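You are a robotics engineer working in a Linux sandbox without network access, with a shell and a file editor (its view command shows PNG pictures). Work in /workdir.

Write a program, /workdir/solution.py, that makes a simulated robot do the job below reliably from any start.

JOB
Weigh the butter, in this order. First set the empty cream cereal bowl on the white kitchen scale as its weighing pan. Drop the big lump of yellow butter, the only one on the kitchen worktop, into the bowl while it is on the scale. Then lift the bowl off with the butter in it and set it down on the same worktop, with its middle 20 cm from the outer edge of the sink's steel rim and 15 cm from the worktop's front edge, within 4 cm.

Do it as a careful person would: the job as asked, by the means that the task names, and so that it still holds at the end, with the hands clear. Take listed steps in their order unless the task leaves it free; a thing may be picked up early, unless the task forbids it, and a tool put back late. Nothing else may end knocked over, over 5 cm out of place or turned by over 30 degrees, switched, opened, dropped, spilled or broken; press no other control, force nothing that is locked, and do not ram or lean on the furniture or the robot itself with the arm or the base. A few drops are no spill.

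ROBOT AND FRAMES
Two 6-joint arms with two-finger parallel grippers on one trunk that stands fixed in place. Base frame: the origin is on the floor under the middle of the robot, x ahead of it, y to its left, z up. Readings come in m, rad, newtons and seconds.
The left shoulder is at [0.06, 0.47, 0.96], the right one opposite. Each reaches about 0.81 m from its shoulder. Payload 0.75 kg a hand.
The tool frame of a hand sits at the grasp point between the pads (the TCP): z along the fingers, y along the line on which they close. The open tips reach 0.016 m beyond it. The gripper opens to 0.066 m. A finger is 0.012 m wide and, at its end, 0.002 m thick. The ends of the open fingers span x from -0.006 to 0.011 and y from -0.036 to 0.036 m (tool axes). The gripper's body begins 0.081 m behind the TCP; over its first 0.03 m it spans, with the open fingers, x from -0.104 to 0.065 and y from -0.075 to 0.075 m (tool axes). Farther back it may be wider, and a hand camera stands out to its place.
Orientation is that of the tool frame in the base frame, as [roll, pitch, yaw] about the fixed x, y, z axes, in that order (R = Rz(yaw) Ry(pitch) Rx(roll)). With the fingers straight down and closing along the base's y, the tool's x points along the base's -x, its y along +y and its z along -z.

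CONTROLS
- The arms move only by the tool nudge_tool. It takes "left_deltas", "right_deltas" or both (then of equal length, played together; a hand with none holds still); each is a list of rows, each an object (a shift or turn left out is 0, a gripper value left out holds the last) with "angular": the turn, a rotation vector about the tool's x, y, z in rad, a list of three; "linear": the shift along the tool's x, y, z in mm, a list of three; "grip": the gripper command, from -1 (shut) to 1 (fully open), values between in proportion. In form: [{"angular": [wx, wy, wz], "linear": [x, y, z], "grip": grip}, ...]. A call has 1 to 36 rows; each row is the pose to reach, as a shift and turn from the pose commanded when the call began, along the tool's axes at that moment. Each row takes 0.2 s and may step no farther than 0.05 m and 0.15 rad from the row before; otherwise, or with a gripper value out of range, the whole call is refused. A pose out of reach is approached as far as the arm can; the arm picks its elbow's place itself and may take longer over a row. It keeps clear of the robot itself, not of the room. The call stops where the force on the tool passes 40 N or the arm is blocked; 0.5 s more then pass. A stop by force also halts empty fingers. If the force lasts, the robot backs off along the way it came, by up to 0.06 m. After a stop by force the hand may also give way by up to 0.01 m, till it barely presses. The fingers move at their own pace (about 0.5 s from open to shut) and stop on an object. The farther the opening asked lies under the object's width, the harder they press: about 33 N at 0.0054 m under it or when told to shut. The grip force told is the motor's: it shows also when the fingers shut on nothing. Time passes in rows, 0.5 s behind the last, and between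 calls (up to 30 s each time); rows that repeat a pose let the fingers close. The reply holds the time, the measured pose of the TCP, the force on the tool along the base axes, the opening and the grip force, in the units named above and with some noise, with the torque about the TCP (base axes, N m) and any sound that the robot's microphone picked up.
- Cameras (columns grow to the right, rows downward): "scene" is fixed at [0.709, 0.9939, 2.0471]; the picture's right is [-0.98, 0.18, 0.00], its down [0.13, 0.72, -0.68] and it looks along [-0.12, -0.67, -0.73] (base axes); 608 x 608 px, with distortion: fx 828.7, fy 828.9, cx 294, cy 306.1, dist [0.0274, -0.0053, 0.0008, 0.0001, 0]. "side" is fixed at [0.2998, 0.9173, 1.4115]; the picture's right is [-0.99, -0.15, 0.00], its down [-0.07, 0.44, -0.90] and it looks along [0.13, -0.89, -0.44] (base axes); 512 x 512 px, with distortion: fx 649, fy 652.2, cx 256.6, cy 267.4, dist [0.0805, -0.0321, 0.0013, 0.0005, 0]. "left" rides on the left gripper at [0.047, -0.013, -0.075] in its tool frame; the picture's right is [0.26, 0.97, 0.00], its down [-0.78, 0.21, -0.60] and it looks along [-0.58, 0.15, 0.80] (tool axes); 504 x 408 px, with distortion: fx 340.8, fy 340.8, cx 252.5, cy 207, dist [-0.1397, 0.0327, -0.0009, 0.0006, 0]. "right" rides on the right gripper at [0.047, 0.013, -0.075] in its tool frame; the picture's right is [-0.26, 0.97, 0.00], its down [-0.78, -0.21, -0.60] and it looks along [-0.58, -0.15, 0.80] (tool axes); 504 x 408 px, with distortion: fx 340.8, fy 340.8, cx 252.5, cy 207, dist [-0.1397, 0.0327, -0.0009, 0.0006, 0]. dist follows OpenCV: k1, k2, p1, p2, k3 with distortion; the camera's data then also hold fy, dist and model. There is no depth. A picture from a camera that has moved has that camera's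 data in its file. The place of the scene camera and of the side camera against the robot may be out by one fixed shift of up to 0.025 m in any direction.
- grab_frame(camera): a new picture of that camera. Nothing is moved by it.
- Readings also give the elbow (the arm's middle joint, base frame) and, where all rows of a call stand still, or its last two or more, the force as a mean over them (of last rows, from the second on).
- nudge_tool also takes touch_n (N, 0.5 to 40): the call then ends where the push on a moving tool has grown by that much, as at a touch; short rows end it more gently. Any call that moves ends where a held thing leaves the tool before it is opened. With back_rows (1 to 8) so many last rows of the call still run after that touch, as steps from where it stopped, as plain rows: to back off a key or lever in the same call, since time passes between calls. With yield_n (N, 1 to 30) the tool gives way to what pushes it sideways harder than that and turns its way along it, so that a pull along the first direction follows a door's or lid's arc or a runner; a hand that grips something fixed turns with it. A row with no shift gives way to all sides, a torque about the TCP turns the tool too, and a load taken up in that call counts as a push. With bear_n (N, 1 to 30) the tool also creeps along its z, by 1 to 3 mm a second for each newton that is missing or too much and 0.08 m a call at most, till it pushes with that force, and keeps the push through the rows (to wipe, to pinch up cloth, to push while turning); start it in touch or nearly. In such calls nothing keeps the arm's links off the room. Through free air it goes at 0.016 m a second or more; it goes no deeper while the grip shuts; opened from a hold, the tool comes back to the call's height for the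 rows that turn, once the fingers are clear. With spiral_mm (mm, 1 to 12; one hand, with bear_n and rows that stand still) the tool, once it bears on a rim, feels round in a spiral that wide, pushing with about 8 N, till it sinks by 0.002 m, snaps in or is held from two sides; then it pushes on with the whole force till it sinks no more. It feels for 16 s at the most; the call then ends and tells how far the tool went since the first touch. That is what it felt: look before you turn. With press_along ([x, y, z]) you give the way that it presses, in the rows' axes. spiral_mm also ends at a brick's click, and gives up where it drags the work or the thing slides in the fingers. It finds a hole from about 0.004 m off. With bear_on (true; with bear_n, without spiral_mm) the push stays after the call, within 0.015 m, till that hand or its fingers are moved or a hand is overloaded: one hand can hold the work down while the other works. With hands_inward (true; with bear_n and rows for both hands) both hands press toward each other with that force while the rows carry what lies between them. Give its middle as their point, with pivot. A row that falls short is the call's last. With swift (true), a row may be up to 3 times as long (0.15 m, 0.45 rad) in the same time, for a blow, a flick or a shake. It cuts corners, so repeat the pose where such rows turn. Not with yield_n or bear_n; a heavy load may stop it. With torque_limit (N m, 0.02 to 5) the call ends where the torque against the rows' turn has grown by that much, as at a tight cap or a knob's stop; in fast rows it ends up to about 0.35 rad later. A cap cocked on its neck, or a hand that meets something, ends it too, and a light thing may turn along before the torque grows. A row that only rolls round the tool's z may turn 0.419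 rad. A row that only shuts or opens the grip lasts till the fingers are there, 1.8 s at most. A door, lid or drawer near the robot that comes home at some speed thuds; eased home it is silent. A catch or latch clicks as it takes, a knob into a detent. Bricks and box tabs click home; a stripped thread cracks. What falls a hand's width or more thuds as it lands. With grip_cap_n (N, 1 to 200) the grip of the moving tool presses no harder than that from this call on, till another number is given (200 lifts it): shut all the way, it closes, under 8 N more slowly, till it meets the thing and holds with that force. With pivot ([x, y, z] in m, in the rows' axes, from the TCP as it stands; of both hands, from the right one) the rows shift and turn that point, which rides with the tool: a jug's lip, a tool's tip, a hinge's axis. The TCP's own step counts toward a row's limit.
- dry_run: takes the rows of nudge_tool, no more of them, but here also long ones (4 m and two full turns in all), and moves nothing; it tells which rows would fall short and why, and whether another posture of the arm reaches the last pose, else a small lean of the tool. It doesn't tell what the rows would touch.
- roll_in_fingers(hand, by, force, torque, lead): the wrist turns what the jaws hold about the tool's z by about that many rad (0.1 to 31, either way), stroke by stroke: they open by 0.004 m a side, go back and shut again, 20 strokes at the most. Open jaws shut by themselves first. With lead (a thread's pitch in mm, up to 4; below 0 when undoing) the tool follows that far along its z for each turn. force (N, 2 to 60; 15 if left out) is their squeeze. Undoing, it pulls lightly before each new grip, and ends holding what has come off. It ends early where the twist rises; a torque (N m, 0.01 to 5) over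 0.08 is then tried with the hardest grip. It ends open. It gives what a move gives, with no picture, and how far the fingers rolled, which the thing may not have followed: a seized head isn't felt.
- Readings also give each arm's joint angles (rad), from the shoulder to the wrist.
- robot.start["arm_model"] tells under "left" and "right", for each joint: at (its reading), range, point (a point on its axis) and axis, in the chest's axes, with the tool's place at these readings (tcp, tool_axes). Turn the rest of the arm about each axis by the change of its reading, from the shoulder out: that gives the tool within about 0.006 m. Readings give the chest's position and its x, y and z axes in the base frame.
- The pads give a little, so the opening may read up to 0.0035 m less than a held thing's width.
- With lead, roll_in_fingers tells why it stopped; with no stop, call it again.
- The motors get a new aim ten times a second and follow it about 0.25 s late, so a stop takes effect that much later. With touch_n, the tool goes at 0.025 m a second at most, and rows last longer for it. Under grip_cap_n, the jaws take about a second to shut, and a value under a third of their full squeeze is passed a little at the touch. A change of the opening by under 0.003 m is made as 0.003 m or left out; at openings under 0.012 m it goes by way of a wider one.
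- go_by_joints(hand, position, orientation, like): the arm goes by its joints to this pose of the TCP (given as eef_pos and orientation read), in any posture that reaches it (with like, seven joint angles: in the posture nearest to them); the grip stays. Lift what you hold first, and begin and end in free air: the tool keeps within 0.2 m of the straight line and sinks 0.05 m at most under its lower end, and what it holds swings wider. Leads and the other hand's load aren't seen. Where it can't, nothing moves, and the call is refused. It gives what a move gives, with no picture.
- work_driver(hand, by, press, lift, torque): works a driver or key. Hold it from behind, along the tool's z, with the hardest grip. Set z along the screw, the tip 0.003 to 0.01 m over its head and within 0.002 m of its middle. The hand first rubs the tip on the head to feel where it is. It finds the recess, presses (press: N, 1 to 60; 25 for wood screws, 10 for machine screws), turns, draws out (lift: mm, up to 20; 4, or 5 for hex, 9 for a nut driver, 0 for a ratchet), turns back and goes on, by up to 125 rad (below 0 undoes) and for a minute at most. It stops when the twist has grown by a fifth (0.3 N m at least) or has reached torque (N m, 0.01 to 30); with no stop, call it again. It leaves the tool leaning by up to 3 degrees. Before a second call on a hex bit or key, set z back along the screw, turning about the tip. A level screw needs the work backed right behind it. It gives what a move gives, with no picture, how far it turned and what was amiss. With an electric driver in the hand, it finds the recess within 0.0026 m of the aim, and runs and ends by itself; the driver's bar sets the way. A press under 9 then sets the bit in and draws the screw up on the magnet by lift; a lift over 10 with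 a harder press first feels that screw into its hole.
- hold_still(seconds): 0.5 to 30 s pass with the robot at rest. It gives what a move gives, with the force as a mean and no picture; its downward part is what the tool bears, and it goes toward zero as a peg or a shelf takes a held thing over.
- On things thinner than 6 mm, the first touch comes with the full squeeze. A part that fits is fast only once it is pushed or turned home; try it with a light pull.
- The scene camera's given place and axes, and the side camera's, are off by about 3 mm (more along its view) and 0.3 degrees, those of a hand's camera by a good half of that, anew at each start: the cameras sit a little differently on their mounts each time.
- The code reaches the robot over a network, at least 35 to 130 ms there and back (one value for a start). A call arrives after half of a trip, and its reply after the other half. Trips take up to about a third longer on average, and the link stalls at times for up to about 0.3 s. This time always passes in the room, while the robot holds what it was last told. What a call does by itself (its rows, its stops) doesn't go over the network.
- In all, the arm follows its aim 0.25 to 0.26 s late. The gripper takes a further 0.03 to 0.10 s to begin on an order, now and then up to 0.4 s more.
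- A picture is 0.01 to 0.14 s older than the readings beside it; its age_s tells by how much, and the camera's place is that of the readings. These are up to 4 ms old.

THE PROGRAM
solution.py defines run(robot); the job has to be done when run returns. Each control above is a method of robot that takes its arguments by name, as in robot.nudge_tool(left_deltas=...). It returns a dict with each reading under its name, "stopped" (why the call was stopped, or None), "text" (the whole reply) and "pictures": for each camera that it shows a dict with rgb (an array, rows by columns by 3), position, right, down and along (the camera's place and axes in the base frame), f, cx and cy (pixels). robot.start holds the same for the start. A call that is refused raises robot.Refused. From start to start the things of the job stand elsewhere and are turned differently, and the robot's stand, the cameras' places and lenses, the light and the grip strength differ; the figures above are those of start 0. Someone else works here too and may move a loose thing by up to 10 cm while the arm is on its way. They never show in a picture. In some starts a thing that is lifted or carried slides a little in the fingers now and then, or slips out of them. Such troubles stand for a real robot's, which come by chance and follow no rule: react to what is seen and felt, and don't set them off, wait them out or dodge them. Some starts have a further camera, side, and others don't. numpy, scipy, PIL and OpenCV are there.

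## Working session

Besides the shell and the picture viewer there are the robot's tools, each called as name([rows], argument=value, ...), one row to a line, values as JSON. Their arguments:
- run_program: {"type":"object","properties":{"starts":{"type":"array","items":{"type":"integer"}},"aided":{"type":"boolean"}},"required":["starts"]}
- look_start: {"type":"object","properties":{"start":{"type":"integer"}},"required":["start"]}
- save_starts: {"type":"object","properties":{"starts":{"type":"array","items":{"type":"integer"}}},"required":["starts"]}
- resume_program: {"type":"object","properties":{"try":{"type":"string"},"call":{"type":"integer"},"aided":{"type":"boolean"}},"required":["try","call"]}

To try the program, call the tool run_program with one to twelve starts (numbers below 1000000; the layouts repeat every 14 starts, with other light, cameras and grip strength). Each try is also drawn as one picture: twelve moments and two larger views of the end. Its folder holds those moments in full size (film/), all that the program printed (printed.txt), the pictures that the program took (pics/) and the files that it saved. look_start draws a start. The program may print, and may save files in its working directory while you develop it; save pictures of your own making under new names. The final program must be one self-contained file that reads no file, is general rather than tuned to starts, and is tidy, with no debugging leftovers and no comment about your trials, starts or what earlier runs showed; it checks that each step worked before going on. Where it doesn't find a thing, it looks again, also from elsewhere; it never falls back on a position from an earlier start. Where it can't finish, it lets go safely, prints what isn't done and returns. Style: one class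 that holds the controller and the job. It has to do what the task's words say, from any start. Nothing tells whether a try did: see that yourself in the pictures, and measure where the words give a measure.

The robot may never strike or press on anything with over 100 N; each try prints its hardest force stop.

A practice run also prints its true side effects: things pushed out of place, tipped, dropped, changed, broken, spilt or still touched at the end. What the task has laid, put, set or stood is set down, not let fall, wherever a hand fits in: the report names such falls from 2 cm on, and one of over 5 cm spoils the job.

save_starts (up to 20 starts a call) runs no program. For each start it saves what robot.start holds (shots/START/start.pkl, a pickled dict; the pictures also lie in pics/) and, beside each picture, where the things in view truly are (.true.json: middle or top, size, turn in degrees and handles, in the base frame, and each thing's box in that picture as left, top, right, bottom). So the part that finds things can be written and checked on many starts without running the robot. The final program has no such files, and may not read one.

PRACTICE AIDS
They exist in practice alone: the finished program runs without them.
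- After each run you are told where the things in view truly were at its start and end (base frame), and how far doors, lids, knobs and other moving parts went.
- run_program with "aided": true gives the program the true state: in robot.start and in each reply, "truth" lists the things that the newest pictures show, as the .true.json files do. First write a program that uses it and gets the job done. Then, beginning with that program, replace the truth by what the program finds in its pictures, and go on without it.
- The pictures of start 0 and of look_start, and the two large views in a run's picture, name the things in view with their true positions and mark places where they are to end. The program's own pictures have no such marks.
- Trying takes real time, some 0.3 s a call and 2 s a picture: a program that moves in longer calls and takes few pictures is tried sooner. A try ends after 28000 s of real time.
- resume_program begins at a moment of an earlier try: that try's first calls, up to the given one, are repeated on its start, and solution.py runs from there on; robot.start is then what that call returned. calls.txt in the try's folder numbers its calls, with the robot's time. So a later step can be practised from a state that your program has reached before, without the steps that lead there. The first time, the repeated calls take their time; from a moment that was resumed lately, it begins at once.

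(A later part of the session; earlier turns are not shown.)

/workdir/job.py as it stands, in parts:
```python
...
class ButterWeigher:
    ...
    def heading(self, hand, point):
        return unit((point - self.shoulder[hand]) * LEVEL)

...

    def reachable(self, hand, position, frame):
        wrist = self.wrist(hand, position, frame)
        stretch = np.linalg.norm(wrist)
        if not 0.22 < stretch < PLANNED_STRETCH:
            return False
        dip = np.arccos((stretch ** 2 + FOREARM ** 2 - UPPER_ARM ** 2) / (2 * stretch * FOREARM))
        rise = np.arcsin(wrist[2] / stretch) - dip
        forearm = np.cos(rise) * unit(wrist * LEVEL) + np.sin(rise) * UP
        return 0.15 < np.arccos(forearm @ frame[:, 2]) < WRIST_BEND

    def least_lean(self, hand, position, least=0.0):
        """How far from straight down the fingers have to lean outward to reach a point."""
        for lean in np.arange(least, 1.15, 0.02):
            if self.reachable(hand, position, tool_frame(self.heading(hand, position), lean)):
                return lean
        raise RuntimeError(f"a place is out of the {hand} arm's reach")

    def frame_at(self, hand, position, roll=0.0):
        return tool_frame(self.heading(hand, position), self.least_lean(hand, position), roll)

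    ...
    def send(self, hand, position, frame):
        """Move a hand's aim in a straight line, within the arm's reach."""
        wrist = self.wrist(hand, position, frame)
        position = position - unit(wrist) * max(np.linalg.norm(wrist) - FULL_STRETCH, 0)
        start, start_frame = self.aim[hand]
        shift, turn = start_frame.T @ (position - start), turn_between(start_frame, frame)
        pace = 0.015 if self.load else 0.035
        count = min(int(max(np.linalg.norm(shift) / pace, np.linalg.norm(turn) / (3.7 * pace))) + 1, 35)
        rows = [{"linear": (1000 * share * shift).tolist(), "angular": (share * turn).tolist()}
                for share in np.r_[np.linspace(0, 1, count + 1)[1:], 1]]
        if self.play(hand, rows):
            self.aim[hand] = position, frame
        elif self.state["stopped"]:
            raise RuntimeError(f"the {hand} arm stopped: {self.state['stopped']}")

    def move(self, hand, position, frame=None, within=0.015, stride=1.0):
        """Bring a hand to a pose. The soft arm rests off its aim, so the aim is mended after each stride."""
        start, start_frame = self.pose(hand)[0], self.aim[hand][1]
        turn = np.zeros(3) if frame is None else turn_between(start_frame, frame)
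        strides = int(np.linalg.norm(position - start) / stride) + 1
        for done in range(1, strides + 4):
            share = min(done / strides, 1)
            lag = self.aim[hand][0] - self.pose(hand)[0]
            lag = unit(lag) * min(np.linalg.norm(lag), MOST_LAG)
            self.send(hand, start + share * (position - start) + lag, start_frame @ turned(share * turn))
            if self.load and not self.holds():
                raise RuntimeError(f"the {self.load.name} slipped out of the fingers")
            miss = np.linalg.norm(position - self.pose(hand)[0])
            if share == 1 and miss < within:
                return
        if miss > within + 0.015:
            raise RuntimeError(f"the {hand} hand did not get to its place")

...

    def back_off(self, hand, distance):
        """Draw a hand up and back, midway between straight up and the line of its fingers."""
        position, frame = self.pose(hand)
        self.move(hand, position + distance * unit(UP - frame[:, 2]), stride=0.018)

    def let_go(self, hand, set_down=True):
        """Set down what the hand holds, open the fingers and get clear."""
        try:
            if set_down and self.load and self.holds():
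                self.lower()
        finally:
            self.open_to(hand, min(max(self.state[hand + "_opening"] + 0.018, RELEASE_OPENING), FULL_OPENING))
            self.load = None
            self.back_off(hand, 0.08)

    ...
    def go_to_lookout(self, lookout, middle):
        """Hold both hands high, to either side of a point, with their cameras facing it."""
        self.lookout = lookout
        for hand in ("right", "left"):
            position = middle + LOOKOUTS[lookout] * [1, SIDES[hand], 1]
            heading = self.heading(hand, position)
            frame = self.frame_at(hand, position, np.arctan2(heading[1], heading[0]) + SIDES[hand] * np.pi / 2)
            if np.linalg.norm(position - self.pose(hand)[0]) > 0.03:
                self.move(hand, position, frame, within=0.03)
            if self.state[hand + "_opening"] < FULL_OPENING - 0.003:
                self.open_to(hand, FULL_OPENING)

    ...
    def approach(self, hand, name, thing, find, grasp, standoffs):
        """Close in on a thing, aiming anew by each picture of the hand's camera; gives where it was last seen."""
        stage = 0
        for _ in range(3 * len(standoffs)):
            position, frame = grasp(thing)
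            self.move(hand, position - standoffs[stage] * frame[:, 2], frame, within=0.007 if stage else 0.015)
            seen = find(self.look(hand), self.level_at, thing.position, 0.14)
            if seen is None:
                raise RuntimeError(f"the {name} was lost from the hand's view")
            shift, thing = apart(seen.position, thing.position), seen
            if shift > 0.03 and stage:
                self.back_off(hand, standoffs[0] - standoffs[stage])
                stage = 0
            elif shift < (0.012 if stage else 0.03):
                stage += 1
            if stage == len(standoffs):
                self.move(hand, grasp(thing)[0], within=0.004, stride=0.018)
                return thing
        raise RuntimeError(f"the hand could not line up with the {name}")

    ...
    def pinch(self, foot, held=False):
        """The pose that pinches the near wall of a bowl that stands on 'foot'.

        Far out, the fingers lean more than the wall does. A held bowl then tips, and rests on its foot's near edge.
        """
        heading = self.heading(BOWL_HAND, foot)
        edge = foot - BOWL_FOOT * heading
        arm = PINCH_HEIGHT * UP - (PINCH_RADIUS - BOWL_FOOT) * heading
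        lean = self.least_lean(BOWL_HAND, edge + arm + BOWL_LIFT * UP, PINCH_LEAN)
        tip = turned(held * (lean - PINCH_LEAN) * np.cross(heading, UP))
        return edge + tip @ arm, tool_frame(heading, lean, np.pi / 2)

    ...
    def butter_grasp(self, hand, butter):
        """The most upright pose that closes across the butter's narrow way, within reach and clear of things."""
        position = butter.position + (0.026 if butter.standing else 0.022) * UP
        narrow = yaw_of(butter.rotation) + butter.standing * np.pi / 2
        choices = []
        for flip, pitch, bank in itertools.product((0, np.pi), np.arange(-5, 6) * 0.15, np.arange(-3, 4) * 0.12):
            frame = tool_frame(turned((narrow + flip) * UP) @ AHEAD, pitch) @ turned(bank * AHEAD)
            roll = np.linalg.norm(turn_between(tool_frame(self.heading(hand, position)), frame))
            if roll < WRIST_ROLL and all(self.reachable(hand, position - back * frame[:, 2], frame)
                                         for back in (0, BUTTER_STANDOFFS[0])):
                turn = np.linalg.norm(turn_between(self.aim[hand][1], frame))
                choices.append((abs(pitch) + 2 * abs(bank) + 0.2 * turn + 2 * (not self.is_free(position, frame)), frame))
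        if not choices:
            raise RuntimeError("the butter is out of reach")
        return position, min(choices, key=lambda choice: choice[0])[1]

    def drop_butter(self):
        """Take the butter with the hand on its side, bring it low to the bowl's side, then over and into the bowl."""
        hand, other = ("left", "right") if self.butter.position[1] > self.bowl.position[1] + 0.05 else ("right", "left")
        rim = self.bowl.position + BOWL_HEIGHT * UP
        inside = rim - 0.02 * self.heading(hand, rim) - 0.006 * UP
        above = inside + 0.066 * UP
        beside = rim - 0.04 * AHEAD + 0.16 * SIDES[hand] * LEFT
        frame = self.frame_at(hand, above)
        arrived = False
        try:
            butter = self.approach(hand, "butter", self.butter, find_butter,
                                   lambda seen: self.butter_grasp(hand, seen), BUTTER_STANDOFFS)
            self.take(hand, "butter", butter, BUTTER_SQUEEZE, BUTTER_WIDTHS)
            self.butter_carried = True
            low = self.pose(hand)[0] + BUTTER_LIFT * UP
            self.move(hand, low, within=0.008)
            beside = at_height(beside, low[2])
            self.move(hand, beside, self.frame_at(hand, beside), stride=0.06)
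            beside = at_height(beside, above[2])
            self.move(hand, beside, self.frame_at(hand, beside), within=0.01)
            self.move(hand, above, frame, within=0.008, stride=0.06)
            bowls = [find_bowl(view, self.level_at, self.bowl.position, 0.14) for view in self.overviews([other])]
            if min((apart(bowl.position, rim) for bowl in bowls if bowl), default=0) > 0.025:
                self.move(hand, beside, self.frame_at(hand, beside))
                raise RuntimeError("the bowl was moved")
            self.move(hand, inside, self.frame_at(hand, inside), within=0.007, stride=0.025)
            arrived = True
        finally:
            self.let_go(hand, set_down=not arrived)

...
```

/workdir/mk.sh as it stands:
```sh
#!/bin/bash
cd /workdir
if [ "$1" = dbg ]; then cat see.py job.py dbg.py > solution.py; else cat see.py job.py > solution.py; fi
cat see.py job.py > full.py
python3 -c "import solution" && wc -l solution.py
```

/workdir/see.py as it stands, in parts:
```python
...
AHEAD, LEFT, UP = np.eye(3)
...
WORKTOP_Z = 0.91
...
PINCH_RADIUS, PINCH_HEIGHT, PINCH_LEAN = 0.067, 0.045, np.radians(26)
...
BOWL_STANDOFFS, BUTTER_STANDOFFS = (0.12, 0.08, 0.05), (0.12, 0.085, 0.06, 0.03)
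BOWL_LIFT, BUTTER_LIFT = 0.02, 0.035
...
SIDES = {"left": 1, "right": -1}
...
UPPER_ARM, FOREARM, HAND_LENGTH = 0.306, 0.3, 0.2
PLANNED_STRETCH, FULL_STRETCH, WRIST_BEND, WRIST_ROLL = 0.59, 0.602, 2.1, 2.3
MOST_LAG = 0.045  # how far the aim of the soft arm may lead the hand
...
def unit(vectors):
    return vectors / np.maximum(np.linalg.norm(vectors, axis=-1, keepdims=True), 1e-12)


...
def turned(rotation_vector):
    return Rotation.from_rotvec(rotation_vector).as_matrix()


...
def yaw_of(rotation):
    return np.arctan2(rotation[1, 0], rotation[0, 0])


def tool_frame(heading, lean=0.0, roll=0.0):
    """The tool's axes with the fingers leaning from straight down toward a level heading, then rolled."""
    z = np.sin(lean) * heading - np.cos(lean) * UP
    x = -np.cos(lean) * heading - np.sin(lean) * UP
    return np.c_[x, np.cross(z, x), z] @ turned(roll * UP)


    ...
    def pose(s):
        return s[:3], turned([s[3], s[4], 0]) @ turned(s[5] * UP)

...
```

run_program(starts=[0,5], aided=true)

```text
start 0: the program ran to its end; ended at 256 s after 246 calls; force stops 0; side effects: none; picture: runs/005_start0/film.png
truly, at the start (base frame, m): cereal bowl middle [0.539, 0.235, 0.944], turned 163.0 degrees; kitchen scale pan top [0.568, 0.03, 0.928], turned -90.0 degrees; butter piece middle [0.365, -0.099, 0.939], turned -145.0 degrees; right kitchen unit worktop top [0.638, -0.197, 0.91], turned -90.0 degrees; tea towel middle [0.5, -0.332, 0.913], its own corners [[0.667, -0.446, 0.911], [0.665, -0.441, 0.913], [0.658, -0.442, 0.914], [0.654, -0.442, 0.916]], 26% lying open; cake tin middle [0.55, -0.63, 0.947], turned 90.0 degrees; oven mode dial middle [0.315, 0.205, 0.806], turned to 0.0 degrees (shut 0.0, open 270.0); kitchen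 scale tare button middle [0.464, -0.025, 0.929], slid to -0.0 (shut 0.0, open 0.002); kitchen scale middle [0.55, 0.03, 0.919], turned -90.0 degrees
truly, at the end (base frame, m): cereal bowl middle [0.539, 0.235, 0.944], turned 163.0 degrees; kitchen scale pan top [0.568, 0.03, 0.928], turned -90.0 degrees; butter piece middle [0.365, -0.099, 0.939], turned -145.0 degrees; right kitchen unit worktop top [0.638, -0.197, 0.91], turned -90.0 degrees; tea towel middle [0.5, -0.332, 0.913], its own corners [[0.667, -0.446, 0.911], [0.665, -0.441, 0.913], [0.658, -0.442, 0.914], [0.654, -0.442, 0.916]], 26% lying open; cake tin middle [0.55, -0.63, 0.947], turned 90.0 degrees; sieve middle [0.77, -0.33, 0.956], turned 90.0 degrees; kitchen scale tare button middle [0.464, -0.025, 0.929], slid to -0.0 (shut 0.0, open 0.002); oven mode dial middle [0.315, 0.205, 0.806], turned to 0.0 degrees (shut 0.0, open 270.0)
truly, parts that move: oven mode dial turns from 0 (shut) to 270 (open) degrees: 0 at the start, 0 to 0 on the way, 0 at the end; kitchen scale tare button slides from 0 (shut) to 2 (open) mm: -0 at the start, -0 to -0 on the way, -0 at the end; tap spout turns from 0 (shut) to 60 (open) degrees: 0 at the start, 0 to 0 on the way, 0 at the end
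Trouble in setting the bowl on the scale: the left hand did not get to its place.
Trouble in setting the bowl on the scale: the left hand did not get to its place.
Trouble in setting the bowl on the scale: the left hand did not get to its place.
Trouble in setting the bowl on the scale: the left hand did not get to its place.
Trouble in setting the bowl on the scale: the left hand did not get to its place.
Trouble in setting the bowl on the scale: the left hand did not get to its place.
Trouble in setting the bowl on the scale: the left hand did not get to its place.
Trouble in setting the bowl on the scale: the left hand did not get to its place.
Trouble in setting the bowl on the scale: the left hand did not get to its place.
Trouble in setting the bowl on the scale: the left hand did not get to its place.
Trouble in setting the bowl on the scale: the left hand did not get to its place.
Trouble in setting the bowl on the scale: the left hand did not get to its place.
Trouble in setting the bowl on the scale: the left hand did not get to its place.
Trouble in setting the bowl on the scale: the left hand did not get to its place.
Not done, as the tries are used up: setting the bowl on the scale, dropping the butter into the bowl, setting the bowl down by the sink.

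start 5: the program crashed; ended at 108 s after 99 calls; force stops 1, the hardest at 40 N; side effects: none; picture: runs/005_start5/film.png
truly, at the start (base frame, m): cereal bowl middle [0.598, 0.248, 0.944], turned -33.0 degrees; kitchen scale pan top [0.618, -0.02, 0.928], turned -90.0 degrees; butter piece middle [0.451, -0.18, 0.939], turned -102.0 degrees; right kitchen unit worktop top [0.688, -0.247, 0.91], turned -90.0 degrees; tea towel middle [0.55, -0.382, 0.913], its own corners [[0.717, -0.496, 0.911], [0.715, -0.491, 0.913], [0.708, -0.492, 0.914], [0.704, -0.492, 0.916]], 26% lying open; oven mode dial middle [0.365, 0.155, 0.806], turned to 0.0 degrees (shut 0.0, open 270.0); cake tin middle [0.6, -0.68, 0.947], turned 90.0 degrees; kitchen scale tare button middle [0.514, -0.075, 0.929], slid to -0.0 (shut 0.0, open 0.002)
truly, at the end (base frame, m): cereal bowl middle [0.598, 0.248, 0.944], turned -33.0 degrees; kitchen scale pan top [0.618, -0.02, 0.928], turned -90.0 degrees; butter piece middle [0.451, -0.18, 0.939], turned -102.0 degrees; right kitchen unit worktop top [0.688, -0.247, 0.91], turned -90.0 degrees; tea towel middle [0.55, -0.382, 0.913], its own corners [[0.717, -0.496, 0.911], [0.715, -0.491, 0.913], [0.708, -0.492, 0.914], [0.704, -0.492, 0.916]], 26% lying open; cake tin middle [0.6, -0.68, 0.947], turned 90.0 degrees; sieve middle [0.82, -0.38, 0.956], turned 90.0 degrees; kitchen scale tare button middle [0.514, -0.075, 0.929], slid to -0.0 (shut 0.0, open 0.002)
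truly, parts that move: oven mode dial turns from 0 (shut) to 270 (open) degrees: 0 at the start, 0 to 0 on the way, 0 at the end; kitchen scale tare button slides from 0 (shut) to 2 (open) mm: -0 at the start, -0 to -0 on the way, -0 at the end
Trouble in setting the bowl on the scale: the left hand did not get to its place.
Trouble in setting the bowl on the scale: the left arm stopped: stopped in row 2 (left hand): the force on the tool passed its limit at 40 N (the readings are from after the stop); the commanded pose is now the measured one.
Trouble in setting the bowl on the scale: the left hand did not get to its place.
Trouble in setting the bowl on the scale: the left hand did not get to its place.
Trouble in setting the bowl on the scale: the left hand did not get to its place.
Traceback (most recent call last):
  File "solution.py", line 893, in run
    job.run()
    ~~~~~~~^^
  File "solution.py", line 827, in run
    action()
    ~~~~~~^^
  File "solution.py", line 810, in <lambda>
    steps = [("setting the bowl on the scale", lambda: self.move_bowl(self.pan())),
                                                       ~~~~~~~~~~~~~~^^^^^^^^^^^^
  File "solution.py", line 740, in move_bowl
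    bowl = self.approach(BOWL_HAND, "bowl", self.bowl, find_bowl, self.pinch, BOWL_STANDOFFS)
  File "solution.py", line 706, in approach
    position, frame = grasp(thing)
                      ~~~~~^^^^^^^
  File "solution.py", line 729, in pinch
    heading = self.heading(BOWL_HAND, foot)
  File "solution.py", line 502, in heading
    return unit((point - self.shoulder[hand]) * LEVEL)
                 ~~~~~~^~~~~~~~~~~~~~~~~~~~~
TypeError: unsupported operand type(s) for -: 'types.SimpleNamespace' and 'float'
```

```bash
cd /workdir && cat > lg.py <<'EOF'
import pickle,sys,numpy as np
from scipy.spatial.transform import Rotation as Rot
np.set_printoptions(precision=0,suppress=True,linewidth=220)
def load(r): return pickle.load(open(f'runs/{r}/log.pkl','rb'))
mm=lambda a:str((np.array(a)*1000).round().astype(int).tolist()).replace(' ','')
def foot(T,n):
    if n not in T: return np.zeros(3)
    return np.array(T[n]['centre'])-[0,0,{'cereal bowl':.034,'butter piece':.029,'kitchen scale':.009}[n]]
def pan(T): return np.array(T['kitchen scale pan']['top']) if 'kitchen scale pan' in T else np.zeros(3)
def show(r,a=0,b=10**6,kinds=None,tag=None):
    call=0
    for e in load(r)['log']:
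        k=e['kind']; T=e['truth']
        if not a<=e['n']<b or (kinds and k not in kinds): continue
        if k=='nudge_tool':
            if tag and not any(t in e['tags'] for t in tag): continue
            h='left' if 'left_deltas' in e['kw'] else 'right'; R=e['reply']; rows=e['kw'][h+'_deltas']
            p0,F0=e['aim'][h]; aim=p0+F0@np.array(rows[-1].get('linear',[0,0,0]))/1000
            p=np.array(R[h+'_eef_pos']); F=Rot.from_euler('xyz',R[h+'_orientation']).as_matrix()
            s=f"{e['n']} {'.'.join(e['tags'][-2:])} {h[0]} r{len(rows)} p{mm(p)} e{mm(p-aim)} lean{np.degrees(np.arccos(-F[2,2])):.0f} F{np.linalg.norm(R[h+'_wrist_force']):.0f} q3 {R[h+'_joint angles'][3]:.2f} op{R[h+'_opening']*1000:.1f}"
            if e['tags'][-1] in('take','open_to') and T: s+=f" | bowl{mm(foot(T,'cereal bowl'))} t{T['cereal bowl']['tilt']} but{mm(foot(T,'butter piece'))} t{T['butter piece']['tilt']}"
            if R['stopped'] or 'short' in R['text']: s+=' !!'+str(R['stopped'])[:90]+(' SHORT' if 'short' in R['text'] else '')
            print(s)
        elif k in('find_bowl','find_butter','find_scale','find_goal'):
            f=e['fit']; n={'find_bowl':'cereal bowl','find_butter':'butter piece','find_scale':'kitchen scale'}.get(k)
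            ref=(foot(T,n) if n and n!='kitchen scale' else pan(T)-[.018,0,.018] if n else pan(T)+[-.088,.2,-.018]) if T else 0
            print(f"{e['n']}    {k} eye{mm(e['eye'])}",None if not f else f"d{mm(f['position']-ref)}"+(f" s{f['support']:.2f} sh{f['shown']:.2f}" if n else '')+(f" stand{int(f['standing'])}" if 'standing' in f else ''))
        elif k=='shows_butter_in': print(e['n'],'   in',mm(e['eye']),e['fit'])
        elif k=='survey':
            print(e['n'],'SURVEY',{n:e[n] and mm(e[n]['position']) for n in('scale','bowl','butter','goal')},e['filled'],'| true',T and (mm(pan(T)),mm(foot(T,'cereal bowl')),mm(foot(T,'butter piece'))))
if __name__=='__main__':
    a=sys.argv
    show(a[1],int(a[2]) if len(a)>2 else 0,int(a[3]) if len(a)>3 else 10**6,a[4].split(',') if len(a)>4 and a[4]!='-' else None,a[5].split(',') if len(a)>5 else None)
EOF
python3 lg.py 005_start5 0 75; python3 lg.py 005_start0 0 40
```

```text
0    find_scale eye[46,608,2237] d[8,1,0] s0.91 sh1.00
1    find_scale eye[767,808,1579] d[14,2,2] s0.79 sh1.00
2 go_to_lookout.move r r14 p[507,-431,1159] e[-1,-2,-1] lean5 F32 q3 0.68 op66.1
3 go_to_lookout.move l r14 p[507,392,1159] e[-1,1,0] lean6 F31 q3 0.67 op66.1
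6    find_scale eye[488,442,1232] d[-17,0,6] s0.94 sh1.00
7    find_scale eye[488,-477,1232] d[-19,-7,-7] s0.94 sh1.00
8    find_scale eye[488,442,1232] d[-17,0,6] s0.94 sh1.00
9    find_scale eye[46,608,2237] d[8,1,0] s0.91 sh1.00
10    find_scale eye[767,808,1579] d[14,2,2] s0.80 sh1.00
11    find_scale eye[488,-477,1232] d[-19,-7,-7] s0.94 sh1.00
12    find_goal eye[490,429,1241] d[-1,-1,0]
13    find_goal eye[41,608,2237] d[1,5,0]
14    find_goal eye[760,805,1579] d[2,5,0]
15    find_goal eye[486,-464,1239] None
20    find_bowl eye[41,608,2237] None
21    find_bowl eye[490,430,1241] d[2,-1,8] s0.81 sh0.93
22    find_bowl eye[486,-464,1239] d[5,0,-3] s0.73 sh0.66
23    find_bowl eye[760,805,1579] d[4,-1,0] s0.76 sh1.00
24    find_scale eye[41,608,2237] d[3,1,0] s0.99 sh1.00
25    find_scale eye[490,430,1241] d[4,1,-1] s0.94 sh1.00
26    find_scale eye[486,-464,1239] d[4,2,-1] s0.94 sh1.00
27    find_scale eye[760,805,1579] d[4,3,2] s0.90 sh1.00
28    find_butter eye[41,608,2237] d[6,0,0] s0.75 sh1.00 stand1
29    find_butter eye[490,430,1241] d[3,-21,-15] s0.77 sh1.00 stand1
30    find_butter eye[486,-464,1239] d[3,2,8] s0.76 sh1.00 stand1
31    find_butter eye[760,805,1579] d[2,-2,0] s0.80 sh1.00 stand1
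32 SURVEY {'scale': '[603,-19,910]', 'bowl': '[600,247,918]', 'butter': '[457,-180,910]', 'goal': '[529,179,910]'} False | true ('[618,-20,928]', '[598,248,910]', '[451,-180,910]')
33 move_bowl.open_to l r1 p[508,393,1160] e[0,2,0] lean6 F25 q3 0.66 op44.1 | bowl[598,248,910] t0 but[451,-180,910] t0
34 let_go.open_to l r1 p[508,393,1159] e[1,2,0] lean6 F3 q3 0.66 op61.9 | bowl[598,248,910] t0 but[451,-180,910] t0
35 back_off.move l r2 p[507,393,1176] e[0,2,0] lean6 F30 q3 0.47 op61.9
36 back_off.move l r2 p[503,394,1186] e[3,1,1] lean6 F6 q3 0.39 op61.9
37 back_off.move l r2 p[503,394,1184] e[12,0,-11] lean6 F15 q3 0.40 op61.9
38 back_off.move l r2 p[490,396,1200] e[16,-2,-11] lean7 F17 q3 0.42 op61.9
39 back_off.move l r2 p[479,398,1208] e[16,-2,-12] lean7 F18 q3 0.45 op61.9
40 back_off.move l r2 p[477,399,1209] e[14,-2,-12] lean6 F19 q3 0.46 op61.9
41 back_off.move l r2 p[477,399,1209] e[13,-1,-11] lean6 F12 q3 0.46 op61.9
42 back_off.move l r2 p[477,399,1208] e[12,0,-10] lean6 F14 q3 0.46 op61.9
43 go_to_lookout.move l r3 p[499,393,1157] e[7,2,-13] lean4 F34 q3 0.71 op61.9
44 go_to_lookout.open_to l r1 p[499,393,1157] e[7,2,-13] lean4 F27 q3 0.71 op66.1 | bowl[598,248,910] t0 but[451,-180,910] t0
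49    find_bowl eye[41,608,2237] None
50    find_bowl eye[484,430,1239] d[2,-2,9] s0.80 sh0.87
51    find_bowl eye[486,-464,1239] d[4,-2,-1] s0.73 sh0.64
52    find_bowl eye[760,805,1579] d[4,-1,0] s0.76 sh1.00
53    find_scale eye[41,608,2237] d[3,1,0] s0.99 sh1.00
54    find_scale eye[484,430,1239] d[4,0,0] s0.94 sh1.00
55    find_scale eye[486,-464,1239] d[4,2,0] s0.94 sh1.00
56    find_scale eye[760,805,1579] d[4,3,2] s0.90 sh1.00
57    find_butter eye[41,608,2237] d[4,1,0] s0.72 sh1.00 stand1
58    find_butter eye[484,430,1239] d[4,-23,-15] s0.77 sh1.00 stand1
59    find_butter eye[486,-464,1239] d[3,2,8] s0.75 sh1.00 stand1
60    find_butter eye[760,805,1579] d[2,-2,0] s0.79 sh1.00 stand1
61 SURVEY {'scale': '[603,-19,910]', 'bowl': '[600,246,919]', 'butter': '[455,-179,910]', 'goal': '[529,179,910]'} False | true ('[618,-20,928]', '[598,248,910]', '[451,-180,910]')
62 move_bowl.open_to l r1 p[497,393,1158] e[6,2,-12] lean4 F12 q3 0.71 op44.1 | bowl[598,248,910] t0 but[451,-180,910] t0
63 let_go.open_to l r1 p[497,393,1161] e[5,2,-9] lean4 F16 q3 0.71 op61.9 | bowl[598,248,910] t0 but[451,-180,910] t0
64 back_off.move l r2 p[490,394,1187] e[-1,3,1] lean6 F31 q3 0.55 op61.9
65 back_off.move l r2 p[502,392,1191] e[7,1,1] lean7 F38 q3 0.39 op61.9
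66 back_off.move l r2 p[504,392,1191] e[22,-2,-11] lean8 F19 q3 0.38 op61.9 !!stopped in row 2 (left hand): the force on the tool passed its limit at 40 N (the readings
67 go_to_lookout.move l r2 p[508,391,1156] e[4,0,-4] lean5 F33 q3 0.67 op61.9
68 go_to_lookout.open_to l r1 p[507,391,1154] e[4,0,-6] lean5 F12 q3 0.69 op66.1 | bowl[598,248,910] t0 but[451,-180,910] t0
73    find_bowl eye[41,608,2237] None
74    find_bowl eye[490,427,1236] d[2,-1,9] s0.80 sh0.92
0    find_scale eye[709,994,2047] d[9,4,0] s0.92 sh1.00
1    find_scale eye[300,917,1412] d[8,-16,1] s0.72 sh1.00
2 go_to_lookout.move r r14 p[459,-378,1160] e[0,-1,0] lean0 F28 q3 0.85 op65.9
3 go_to_lookout.move l r14 p[458,444,1159] e[-1,1,-2] lean0 F27 q3 0.94 op65.9
6    find_scale eye[447,493,1235] d[-14,-7,11] s0.80 sh1.00
7    find_scale eye[447,-424,1235] d[-17,9,14] s0.93 sh1.00
8    find_scale eye[447,493,1235] d[-14,-7,11] s0.80 sh1.00
9    find_scale eye[709,994,2047] d[9,4,0] s0.92 sh1.00
10    find_scale eye[300,917,1412] d[8,-16,1] s0.72 sh1.00
11    find_scale eye[447,-424,1235] d[-17,9,14] s0.93 sh1.00
12    find_goal eye[444,480,1244] d[0,1,0]
13    find_goal eye[705,989,2047] d[5,-3,0]
14    find_goal eye[294,931,1411] d[5,7,0]
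15    find_goal eye[449,-412,1246] None
20    find_bowl eye[705,989,2047] d[4,-6,0] s0.75 sh0.97
21    find_bowl eye[445,481,1245] d[2,-1,7] s0.83 sh1.00
22    find_bowl eye[449,-411,1246] None
23    find_bowl eye[294,931,1411] d[5,1,0] s0.73 sh1.00
24    find_scale eye[705,989,2047] d[5,-1,0] s0.93 sh0.91
25    find_scale eye[445,481,1245] d[5,-2,-1] s0.95 sh0.82
26    find_scale eye[449,-411,1246] d[5,0,-1] s0.93 sh1.00
27    find_scale eye[294,931,1411] d[4,0,0] s0.88 sh0.70
28    find_butter eye[705,989,2047] d[6,-4,0] s0.73 sh1.00 stand1
29    find_butter eye[445,481,1245] d[6,-5,-1] s0.85 sh1.00 stand1
30    find_butter eye[449,-411,1246] d[4,2,1] s0.79 sh1.00 stand1
31    find_butter eye[294,931,1411] d[6,-3,0] s0.80 sh1.00 stand1
32 SURVEY {'scale': '[555,29,910]', 'bowl': '[543,229,910]', 'butter': '[371,-103,910]', 'goal': '[480,231,910]'} False | true ('[568,30,928]', '[539,235,910]', '[365,-99,910]')
33 move_bowl.open_to l r1 p[459,445,1160] e[0,1,0] lean0 F12 q3 0.93 op44.1 | bowl[539,235,910] t0 but[365,-99,910] t0
34 let_go.open_to l r1 p[459,445,1160] e[0,1,0] lean0 F11 q3 0.93 op61.9 | bowl[539,235,910] t0 but[365,-99,910] t0
35 back_off.move l r2 p[458,445,1175] e[-1,1,-2] lean0 F30 q3 0.83 op61.9
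36 back_off.move l r2 p[460,445,1192] e[0,1,-2] lean0 F33 q3 0.66 op61.9
37 back_off.move l r2 p[459,445,1198] e[-1,1,-11] lean0 F32 q3 0.61 op61.9 !!None SHORT
38 back_off.move l r2 p[459,445,1199] e[6,-1,-17] lean0 F20 q3 0.61 op61.9 !!None SHORT
39 back_off.move l r2 p[458,446,1199] e[14,-1,-24] lean0 F15 q3 0.61 op61.9 !!None SHORT
```

```bash
cd /workdir && python3 - <<'EOF'
import pickle,glob,numpy as np
for f in sorted(glob.glob('runs/00[2-5]*/log.pkl')):
    L=pickle.load(open(f,'rb'))
    S=[e['reply'] for e in L['log'] if e['kind']=='nudge_tool'] if isinstance(L,dict) else [e[3] if len(e)>3 else e[2] for e in L]
    P=[(s[h+'_joint angles'][3],np.linalg.norm(s[h+'_wrist_force'])) for s in S for h in('left','right') if h+'_joint angles' in s]
    P=np.array(P)
    if len(P)==0: continue
    print(f[5:-8],[(a,int(P[(P[:,0]>=a)&(P[:,0]<b),1].max())) for a,b in zip([0,.3,.4,.5,.6,.7,.8,1,1.3],[.3,.4,.5,.6,.7,.8,1,1.3,3]) if ((P[:,0]>=a)&(P[:,0]<b)).any()])
L=pickle.load(open('runs/005_start0/log.pkl','rb'))['log']
print(L[37]['reply']['text'])
L=pickle.load(open('runs/005_start5/log.pkl','rb'))['log']
print(L[66]['reply']['text'])
print(L[35]['reply']['text'])
EOF
```

```text
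003_start5 [(0, 10), (0.3, 18), (0.4, 35), (0.5, 35), (0.6, 31), (0.7, 27), (0.8, 28), (1, 25), (1.3, 20)]
004_start1 [(0.7, 24), (1, 16), (1.3, 17)]
004_start15 [(0.8, 19), (1, 18), (1.3, 16)]
004_start2 [(0.5, 21), (0.6, 34), (0.7, 17), (1, 22), (1.3, 13)]
004_start4 [(0.8, 24), (1, 19), (1.3, 19)]
004_start6 [(0.5, 15), (0.7, 27), (0.8, 21), (1, 14), (1.3, 20)]
004_start9 [(0.7, 26), (0.8, 22), (1, 25), (1.3, 22)]
005_start0 [(0.6, 34), (0.7, 31), (0.8, 29), (1, 5)]
005_start5 [(0.3, 37), (0.4, 30), (0.5, 31), (0.6, 33), (0.7, 33), (1, 1)]
time: 23.4
left_eef_pos: [0.4588, 0.4452, 1.1985]
left_orientation: [3.14, 0.007, 1.573]
left_wrist_force: [-23.1, 1.1, -21.9]
left_ft_torque: [0.02, -0.43, 0.04]
left_opening: 0.0619
left_grasp_force: 0.0
left_joint angles: [0.059, 0.339, 0.0, 0.609, 0.007, 2.192, -1.508]
left_elbow: [0.2162, 0.461, 1.2231]
left hand out of reach, approached as far as the arm can: row 1 (row 1: joint 5 at its end (1 is at the shoulder); short by 0.01 m and 0.0 rad)
right_eef_pos: [0.4598, -0.3764, 1.1611]
right_orientation: [3.138, 0.0, -1.576]
right_wrist_force: [-6.4, -2.0, -3.6]
right_ft_torque: [-0.01, -0.11, -0.04]
right_opening: 0.0659
right_grasp_force: 0.1
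right_joint angles: [0.23, 0.281, 0.0, 0.846, 0.0, 2.018, -1.337]
right_elbow: [0.197, -0.438, 1.2319]
left joints allow a turn about the tool's z of: [1.396, -4.538]
chest position: [0.0001, -0.0, 0.9599]
chest axes: [[1.0, 0.0, 0.0], [0.0, 1.0, 0.0], [0.0, 0.0, 1.0]]
time: 40.2
left_eef_pos: [0.5045, 0.3915, 1.191]
left_orientation: [3.01, 0.033, 1.569]
left_wrist_force: [14.8, -3.2, 12.1]
left_ft_torque: [0.02, 0.36, -0.01]
left_opening: 0.0619
left_grasp_force: 0.1
left_joint angles: [0.171, 0.496, 0.0, 0.375, 0.01, 2.136, -1.395]
left_elbow: [0.2518, 0.437, 1.196]
right_eef_pos: [0.5069, -0.429, 1.1607]
right_orientation: [-3.063, 0.005, -1.574]
right_wrist_force: [-20.5, -1.2, -18.8]
right_ft_torque: [0.02, -0.34, -0.04]
right_opening: 0.0661
right_grasp_force: 0.0
right_joint angles: [0.093, 0.398, 0.0, 0.665, -0.003, 2.0, -1.478]
right_elbow: [0.2302, -0.4539, 1.2142]
left joints allow a turn about the tool's z of: [1.571, -4.363]
chest position: [0.0001, 0.0001, 0.96]
chest axes: [[1.0, 0.0, 0.0], [0.0, 1.0, 0.0], [0.0, 0.0, 1.0]]
stops so far: 1, the hardest at 40 N
stopped in row 2 (left hand): the force on the tool passed its limit at 40 N (the readings are from after the stop); the commanded pose is now the measured one
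time: 20.9
left_eef_pos: [0.5074, 0.393, 1.1755]
left_orientation: [3.046, 0.024, 1.571]
left_wrist_force: [-23.0, 3.1, -18.8]
left_ft_torque: [-0.02, -0.36, -0.01]
left_opening: 0.0619
left_grasp_force: 0.1
left_joint angles: [0.168, 0.478, 0.0, 0.468, 0.009, 2.096, -1.4]
left_elbow: [0.248, 0.438, 1.199]
right_eef_pos: [0.5074, -0.4295, 1.1597]
right_orientation: [-3.06, 0.009, -1.578]
right_wrist_force: [-8.6, -1.7, -4.4]
right_ft_torque: [-0.06, -0.14, -0.05]
right_opening: 0.0661
right_grasp_force: 0.1
right_joint angles: [0.091, 0.393, 0.0, 0.677, -0.002, 1.99, -1.473]
right_elbow: [0.2291, -0.4551, 1.214]
left joints allow a turn about the tool's z of: [1.571, -4.363]
chest position: [0.0001, 0.0001, 0.96]
chest axes: [[1.0, 0.0, 0.0], [0.0, 1.0, 0.0], [0.0, 0.0, 1.0]]
```

```bash
cd /workdir && python3 - <<'EOF'
s=open('job.py').read()
def rep(a,b):
    global s
    assert s.count(a)==1,(a,s.count(a))
    s=s.replace(a,b)
rep('''    def reachable(self, hand, position, frame):
        wrist = self.wrist(hand, position, frame)
        stretch = np.linalg.norm(wrist)
        if not 0.22 < stretch < PLANNED_STRETCH:''','''    def reachable(self, hand, position, frame, limit):
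        wrist = self.wrist(hand, position, frame)
        stretch = np.linalg.norm(wrist)
        if not 0.22 < stretch < limit:''')
rep('''    def least_lean(self, hand, position, least=0.0):''','''    def least_lean(self, hand, position, limit, least=0.0):''')
rep('''tool_frame(self.heading(hand, position), lean)):
                return lean''','''tool_frame(self.heading(hand, position), lean), limit):
                return lean''')
rep('''    def frame_at(self, hand, position, roll=0.0):
        return tool_frame(self.heading(hand, position), self.least_lean(hand, position), roll)''','''    def frame_at(self, hand, position, limit=EASY_STRETCH, roll=0.0):
        return tool_frame(self.heading(hand, position), self.least_lean(hand, position, limit), roll)''')
rep('''        """Move a hand's aim in a straight line, within the arm's reach."""''','''        """Move a hand's aim in a straight line, within the arm's reach; tells whether the move was stopped."""''')
rep('''        elif self.state["stopped"]:
            raise RuntimeError(f"the {hand} arm stopped: {self.state['stopped']}")
''','''        return bool(self.state["stopped"])
''')
rep('''        """Bring a hand to a pose. The soft arm rests off its aim, so the aim is mended after each stride."""''','''        """Bring a hand to a pose. The soft arm rests off its aim, so the aim is mended after each stride.

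        In a stretched arm, friction alone can read as a force that stops it, so one stop is not yet a failure.
        """''')
rep('''        strides = int(np.linalg.norm(position - start) / stride) + 1
''','''        strides, stops = int(np.linalg.norm(position - start) / stride) + 1, 0
''')
rep('''            self.send(hand, start + share * (position - start) + lag, start_frame @ turned(share * turn))
''','''            stops += self.send(hand, start + share * (position - start) + lag, start_frame @ turned(share * turn))
''')
rep('''            miss = np.linalg.norm(position - self.pose(hand)[0])
''','''            if stops > 1:
                raise RuntimeError(f"the {hand} arm is blocked")
            miss = np.linalg.norm(position - self.pose(hand)[0])
''')
rep('''    def back_off(self, hand, distance):
        """Draw a hand up and back, midway between straight up and the line of its fingers."""
        position, frame = self.pose(hand)
        self.move(hand, position + distance * unit(UP - frame[:, 2]), stride=0.018)
''','''    def back_off(self, hand):
        """Draw a hand up and back, midway between straight up and the line of its fingers, till it is clear."""
        position, frame = self.pose(hand)
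        way = unit(UP - frame[:, 2])
        if position[2] < CLEAR_Z:
            self.move(hand, position + way * (CLEAR_Z - position[2]) / way[2], within=0.02, stride=0.02)
''')
rep("self.back_off(hand, 0.08)","self.back_off(hand)")
rep("self.back_off(hand, standoffs[0] - standoffs[stage])","self.back_off(hand)")
rep('''            frame = self.frame_at(hand, position, np.arctan2(heading[1], heading[0]) + SIDES[hand] * np.pi / 2)''','''            frame = self.frame_at(hand, position, roll=np.arctan2(heading[1], heading[0]) + SIDES[hand] * np.pi / 2)''')
rep("edge + arm + BOWL_LIFT * UP, PINCH_LEAN)","edge + arm + BOWL_LIFT * UP, FAR_STRETCH, PINCH_LEAN)")
rep('''self.bowl, find_bowl, self.pinch, BOWL_STANDOFFS)''','''self.bowl, find_bowl,
                                 lambda seen: self.pinch(seen.position), BOWL_STANDOFFS)''')
rep('''        narrow = yaw_of(butter.rotation) + butter.standing * np.pi / 2
''','''        lengthwise = yaw_of(butter.rotation) + butter.standing * np.pi / 2
''')
rep("turned((narrow + flip) * UP)","turned((lengthwise + flip) * UP)")
rep("position - back * frame[:, 2], frame)\n","position - back * frame[:, 2], frame, FAR_STRETCH)\n")
rep("frame = self.frame_at(hand, above)","frame = self.frame_at(hand, above, FAR_STRETCH)")
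rep("self.frame_at(hand, inside)","self.frame_at(hand, inside, FAR_STRETCH)")
open('job.py','w').write(s)
s=open('see.py').read()
rep("PLANNED_STRETCH, FULL_STRETCH, WRIST_BEND, WRIST_ROLL = 0.59, 0.602, 2.1, 2.3","EASY_STRETCH, FAR_STRETCH, FULL_STRETCH = 0.565, 0.588, 0.602  # from shoulder to wrist\nWRIST_BEND, WRIST_ROLL = 2.1, 2.3\nCLEAR_Z = WORKTOP_Z + 0.145  # above this, the fingers pass over everything")
open('see.py','w').write(s)
EOF
./mk.sh dbg
```

```text
904 solution.py
```

run_program(starts=[0,5], aided=true)

```text
start 0: the program ran to its end; ended at 172 s after 143 calls; force stops 0; side effects: none; picture: runs/006_start0/film.png
truly, at the start (base frame, m): cereal bowl middle [0.539, 0.235, 0.944], turned 163.0 degrees; kitchen scale pan top [0.568, 0.03, 0.928], turned -90.0 degrees; butter piece middle [0.365, -0.099, 0.939], turned -145.0 degrees; right kitchen unit worktop top [0.638, -0.197, 0.91], turned -90.0 degrees; tea towel middle [0.5, -0.332, 0.913], its own corners [[0.667, -0.446, 0.911], [0.665, -0.441, 0.913], [0.658, -0.442, 0.914], [0.654, -0.442, 0.916]], 26% lying open; cake tin middle [0.55, -0.63, 0.947], turned 90.0 degrees; oven mode dial middle [0.315, 0.205, 0.806], turned to 0.0 degrees (shut 0.0, open 270.0); kitchen scale tare button middle [0.464, -0.025, 0.929], slid to -0.0 (shut 0.0, open 0.002); kitchen scale middle [0.55, 0.03, 0.919], turned -90.0 degrees
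truly, at the end (base frame, m): cereal bowl middle [0.482, 0.23, 0.944], turned 160.0 degrees; kitchen scale pan top [0.567, 0.023, 0.928], turned -93.0 degrees; butter piece middle [0.475, 0.206, 0.95], turned 135.0 degrees; right kitchen unit worktop top [0.638, -0.197, 0.91], turned -90.0 degrees; tea towel middle [0.5, -0.332, 0.913], its own corners [[0.667, -0.446, 0.911], [0.665, -0.441, 0.913], [0.658, -0.442, 0.914], [0.654, -0.442, 0.916]], 26% lying open; cake tin middle [0.55, -0.63, 0.947], turned 90.0 degrees; sieve middle [0.77, -0.33, 0.956], turned 90.0 degrees; kitchen scale tare button middle [0.461, -0.026, 0.929], slid to -0.0 (shut 0.0, open 0.002)
truly, parts that move: oven mode dial turns from 0 (shut) to 270 (open) degrees: 0 at the start, 0 to 0 on the way, 0 at the end; kitchen scale tare button slides from 0 (shut) to 2 (open) mm: -0 at the start, -0 to -0 on the way, -0 at the end; tap spout turns from 0 (shut) to 60 (open) degrees: 0 at the start, 0 to 0 on the way, 0 at the end; oven temperature dial turns from 0 (shut) to 260 (open) degrees: 0 at the start, 0 to 0 on the way, 0 at the end; oven door turns from 0 (shut) to 88 (open) degrees: -0 at the start, -0 to -0 on the way, -0 at the end
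Done: the bowl with the butter stands 1.0 cm from its place.

start 5: the program ran to its end; ended at 159 s after 142 calls; force stops 1, the hardest at 40 N; side effects: none; picture: runs/006_start5/film.png
truly, at the start (base frame, m): cereal bowl middle [0.598, 0.248, 0.944], turned -33.0 degrees; kitchen scale pan top [0.618, -0.02, 0.928], turned -90.0 degrees; butter piece middle [0.451, -0.18, 0.939], turned -102.0 degrees; right kitchen unit worktop top [0.688, -0.247, 0.91], turned -90.0 degrees; tea towel middle [0.55, -0.382, 0.913], its own corners [[0.717, -0.496, 0.911], [0.715, -0.491, 0.913], [0.708, -0.492, 0.914], [0.704, -0.492, 0.916]], 26% lying open; oven mode dial middle [0.365, 0.155, 0.806], turned to 0.0 degrees (shut 0.0, open 270.0); cake tin middle [0.6, -0.68, 0.947], turned 90.0 degrees; kitchen scale tare button middle [0.514, -0.075, 0.929], slid to -0.0 (shut 0.0, open 0.002)
truly, at the end (base frame, m): cereal bowl middle [0.521, 0.18, 0.944], turned -38.0 degrees; kitchen scale pan top [0.618, -0.02, 0.928], turned -90.0 degrees; butter piece middle [0.511, 0.185, 0.935], turned -46.0 degrees; right kitchen unit worktop top [0.688, -0.247, 0.91], turned -90.0 degrees; tea towel middle [0.55, -0.382, 0.913], its own corners [[0.717, -0.496, 0.911], [0.715, -0.491, 0.913], [0.708, -0.492, 0.914], [0.704, -0.492, 0.916]], 26% lying open; cake tin middle [0.6, -0.68, 0.947], turned 90.0 degrees; sieve middle [0.82, -0.38, 0.956], turned 90.0 degrees; kitchen scale tare button middle [0.514, -0.075, 0.929], slid to -0.0 (shut 0.0, open 0.002)
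truly, parts that move: oven mode dial turns from 0 (shut) to 270 (open) degrees: 0 at the start, 0 to 0 on the way, 0 at the end; kitchen scale tare button slides from 0 (shut) to 2 (open) mm: -0 at the start, -0 to -0 on the way, -0 at the end; oven temperature dial turns from 0 (shut) to 260 (open) degrees: 0 at the start, 0 to 0 on the way, 0 at the end
Done: the bowl with the butter stands 0.5 cm from its place.
```

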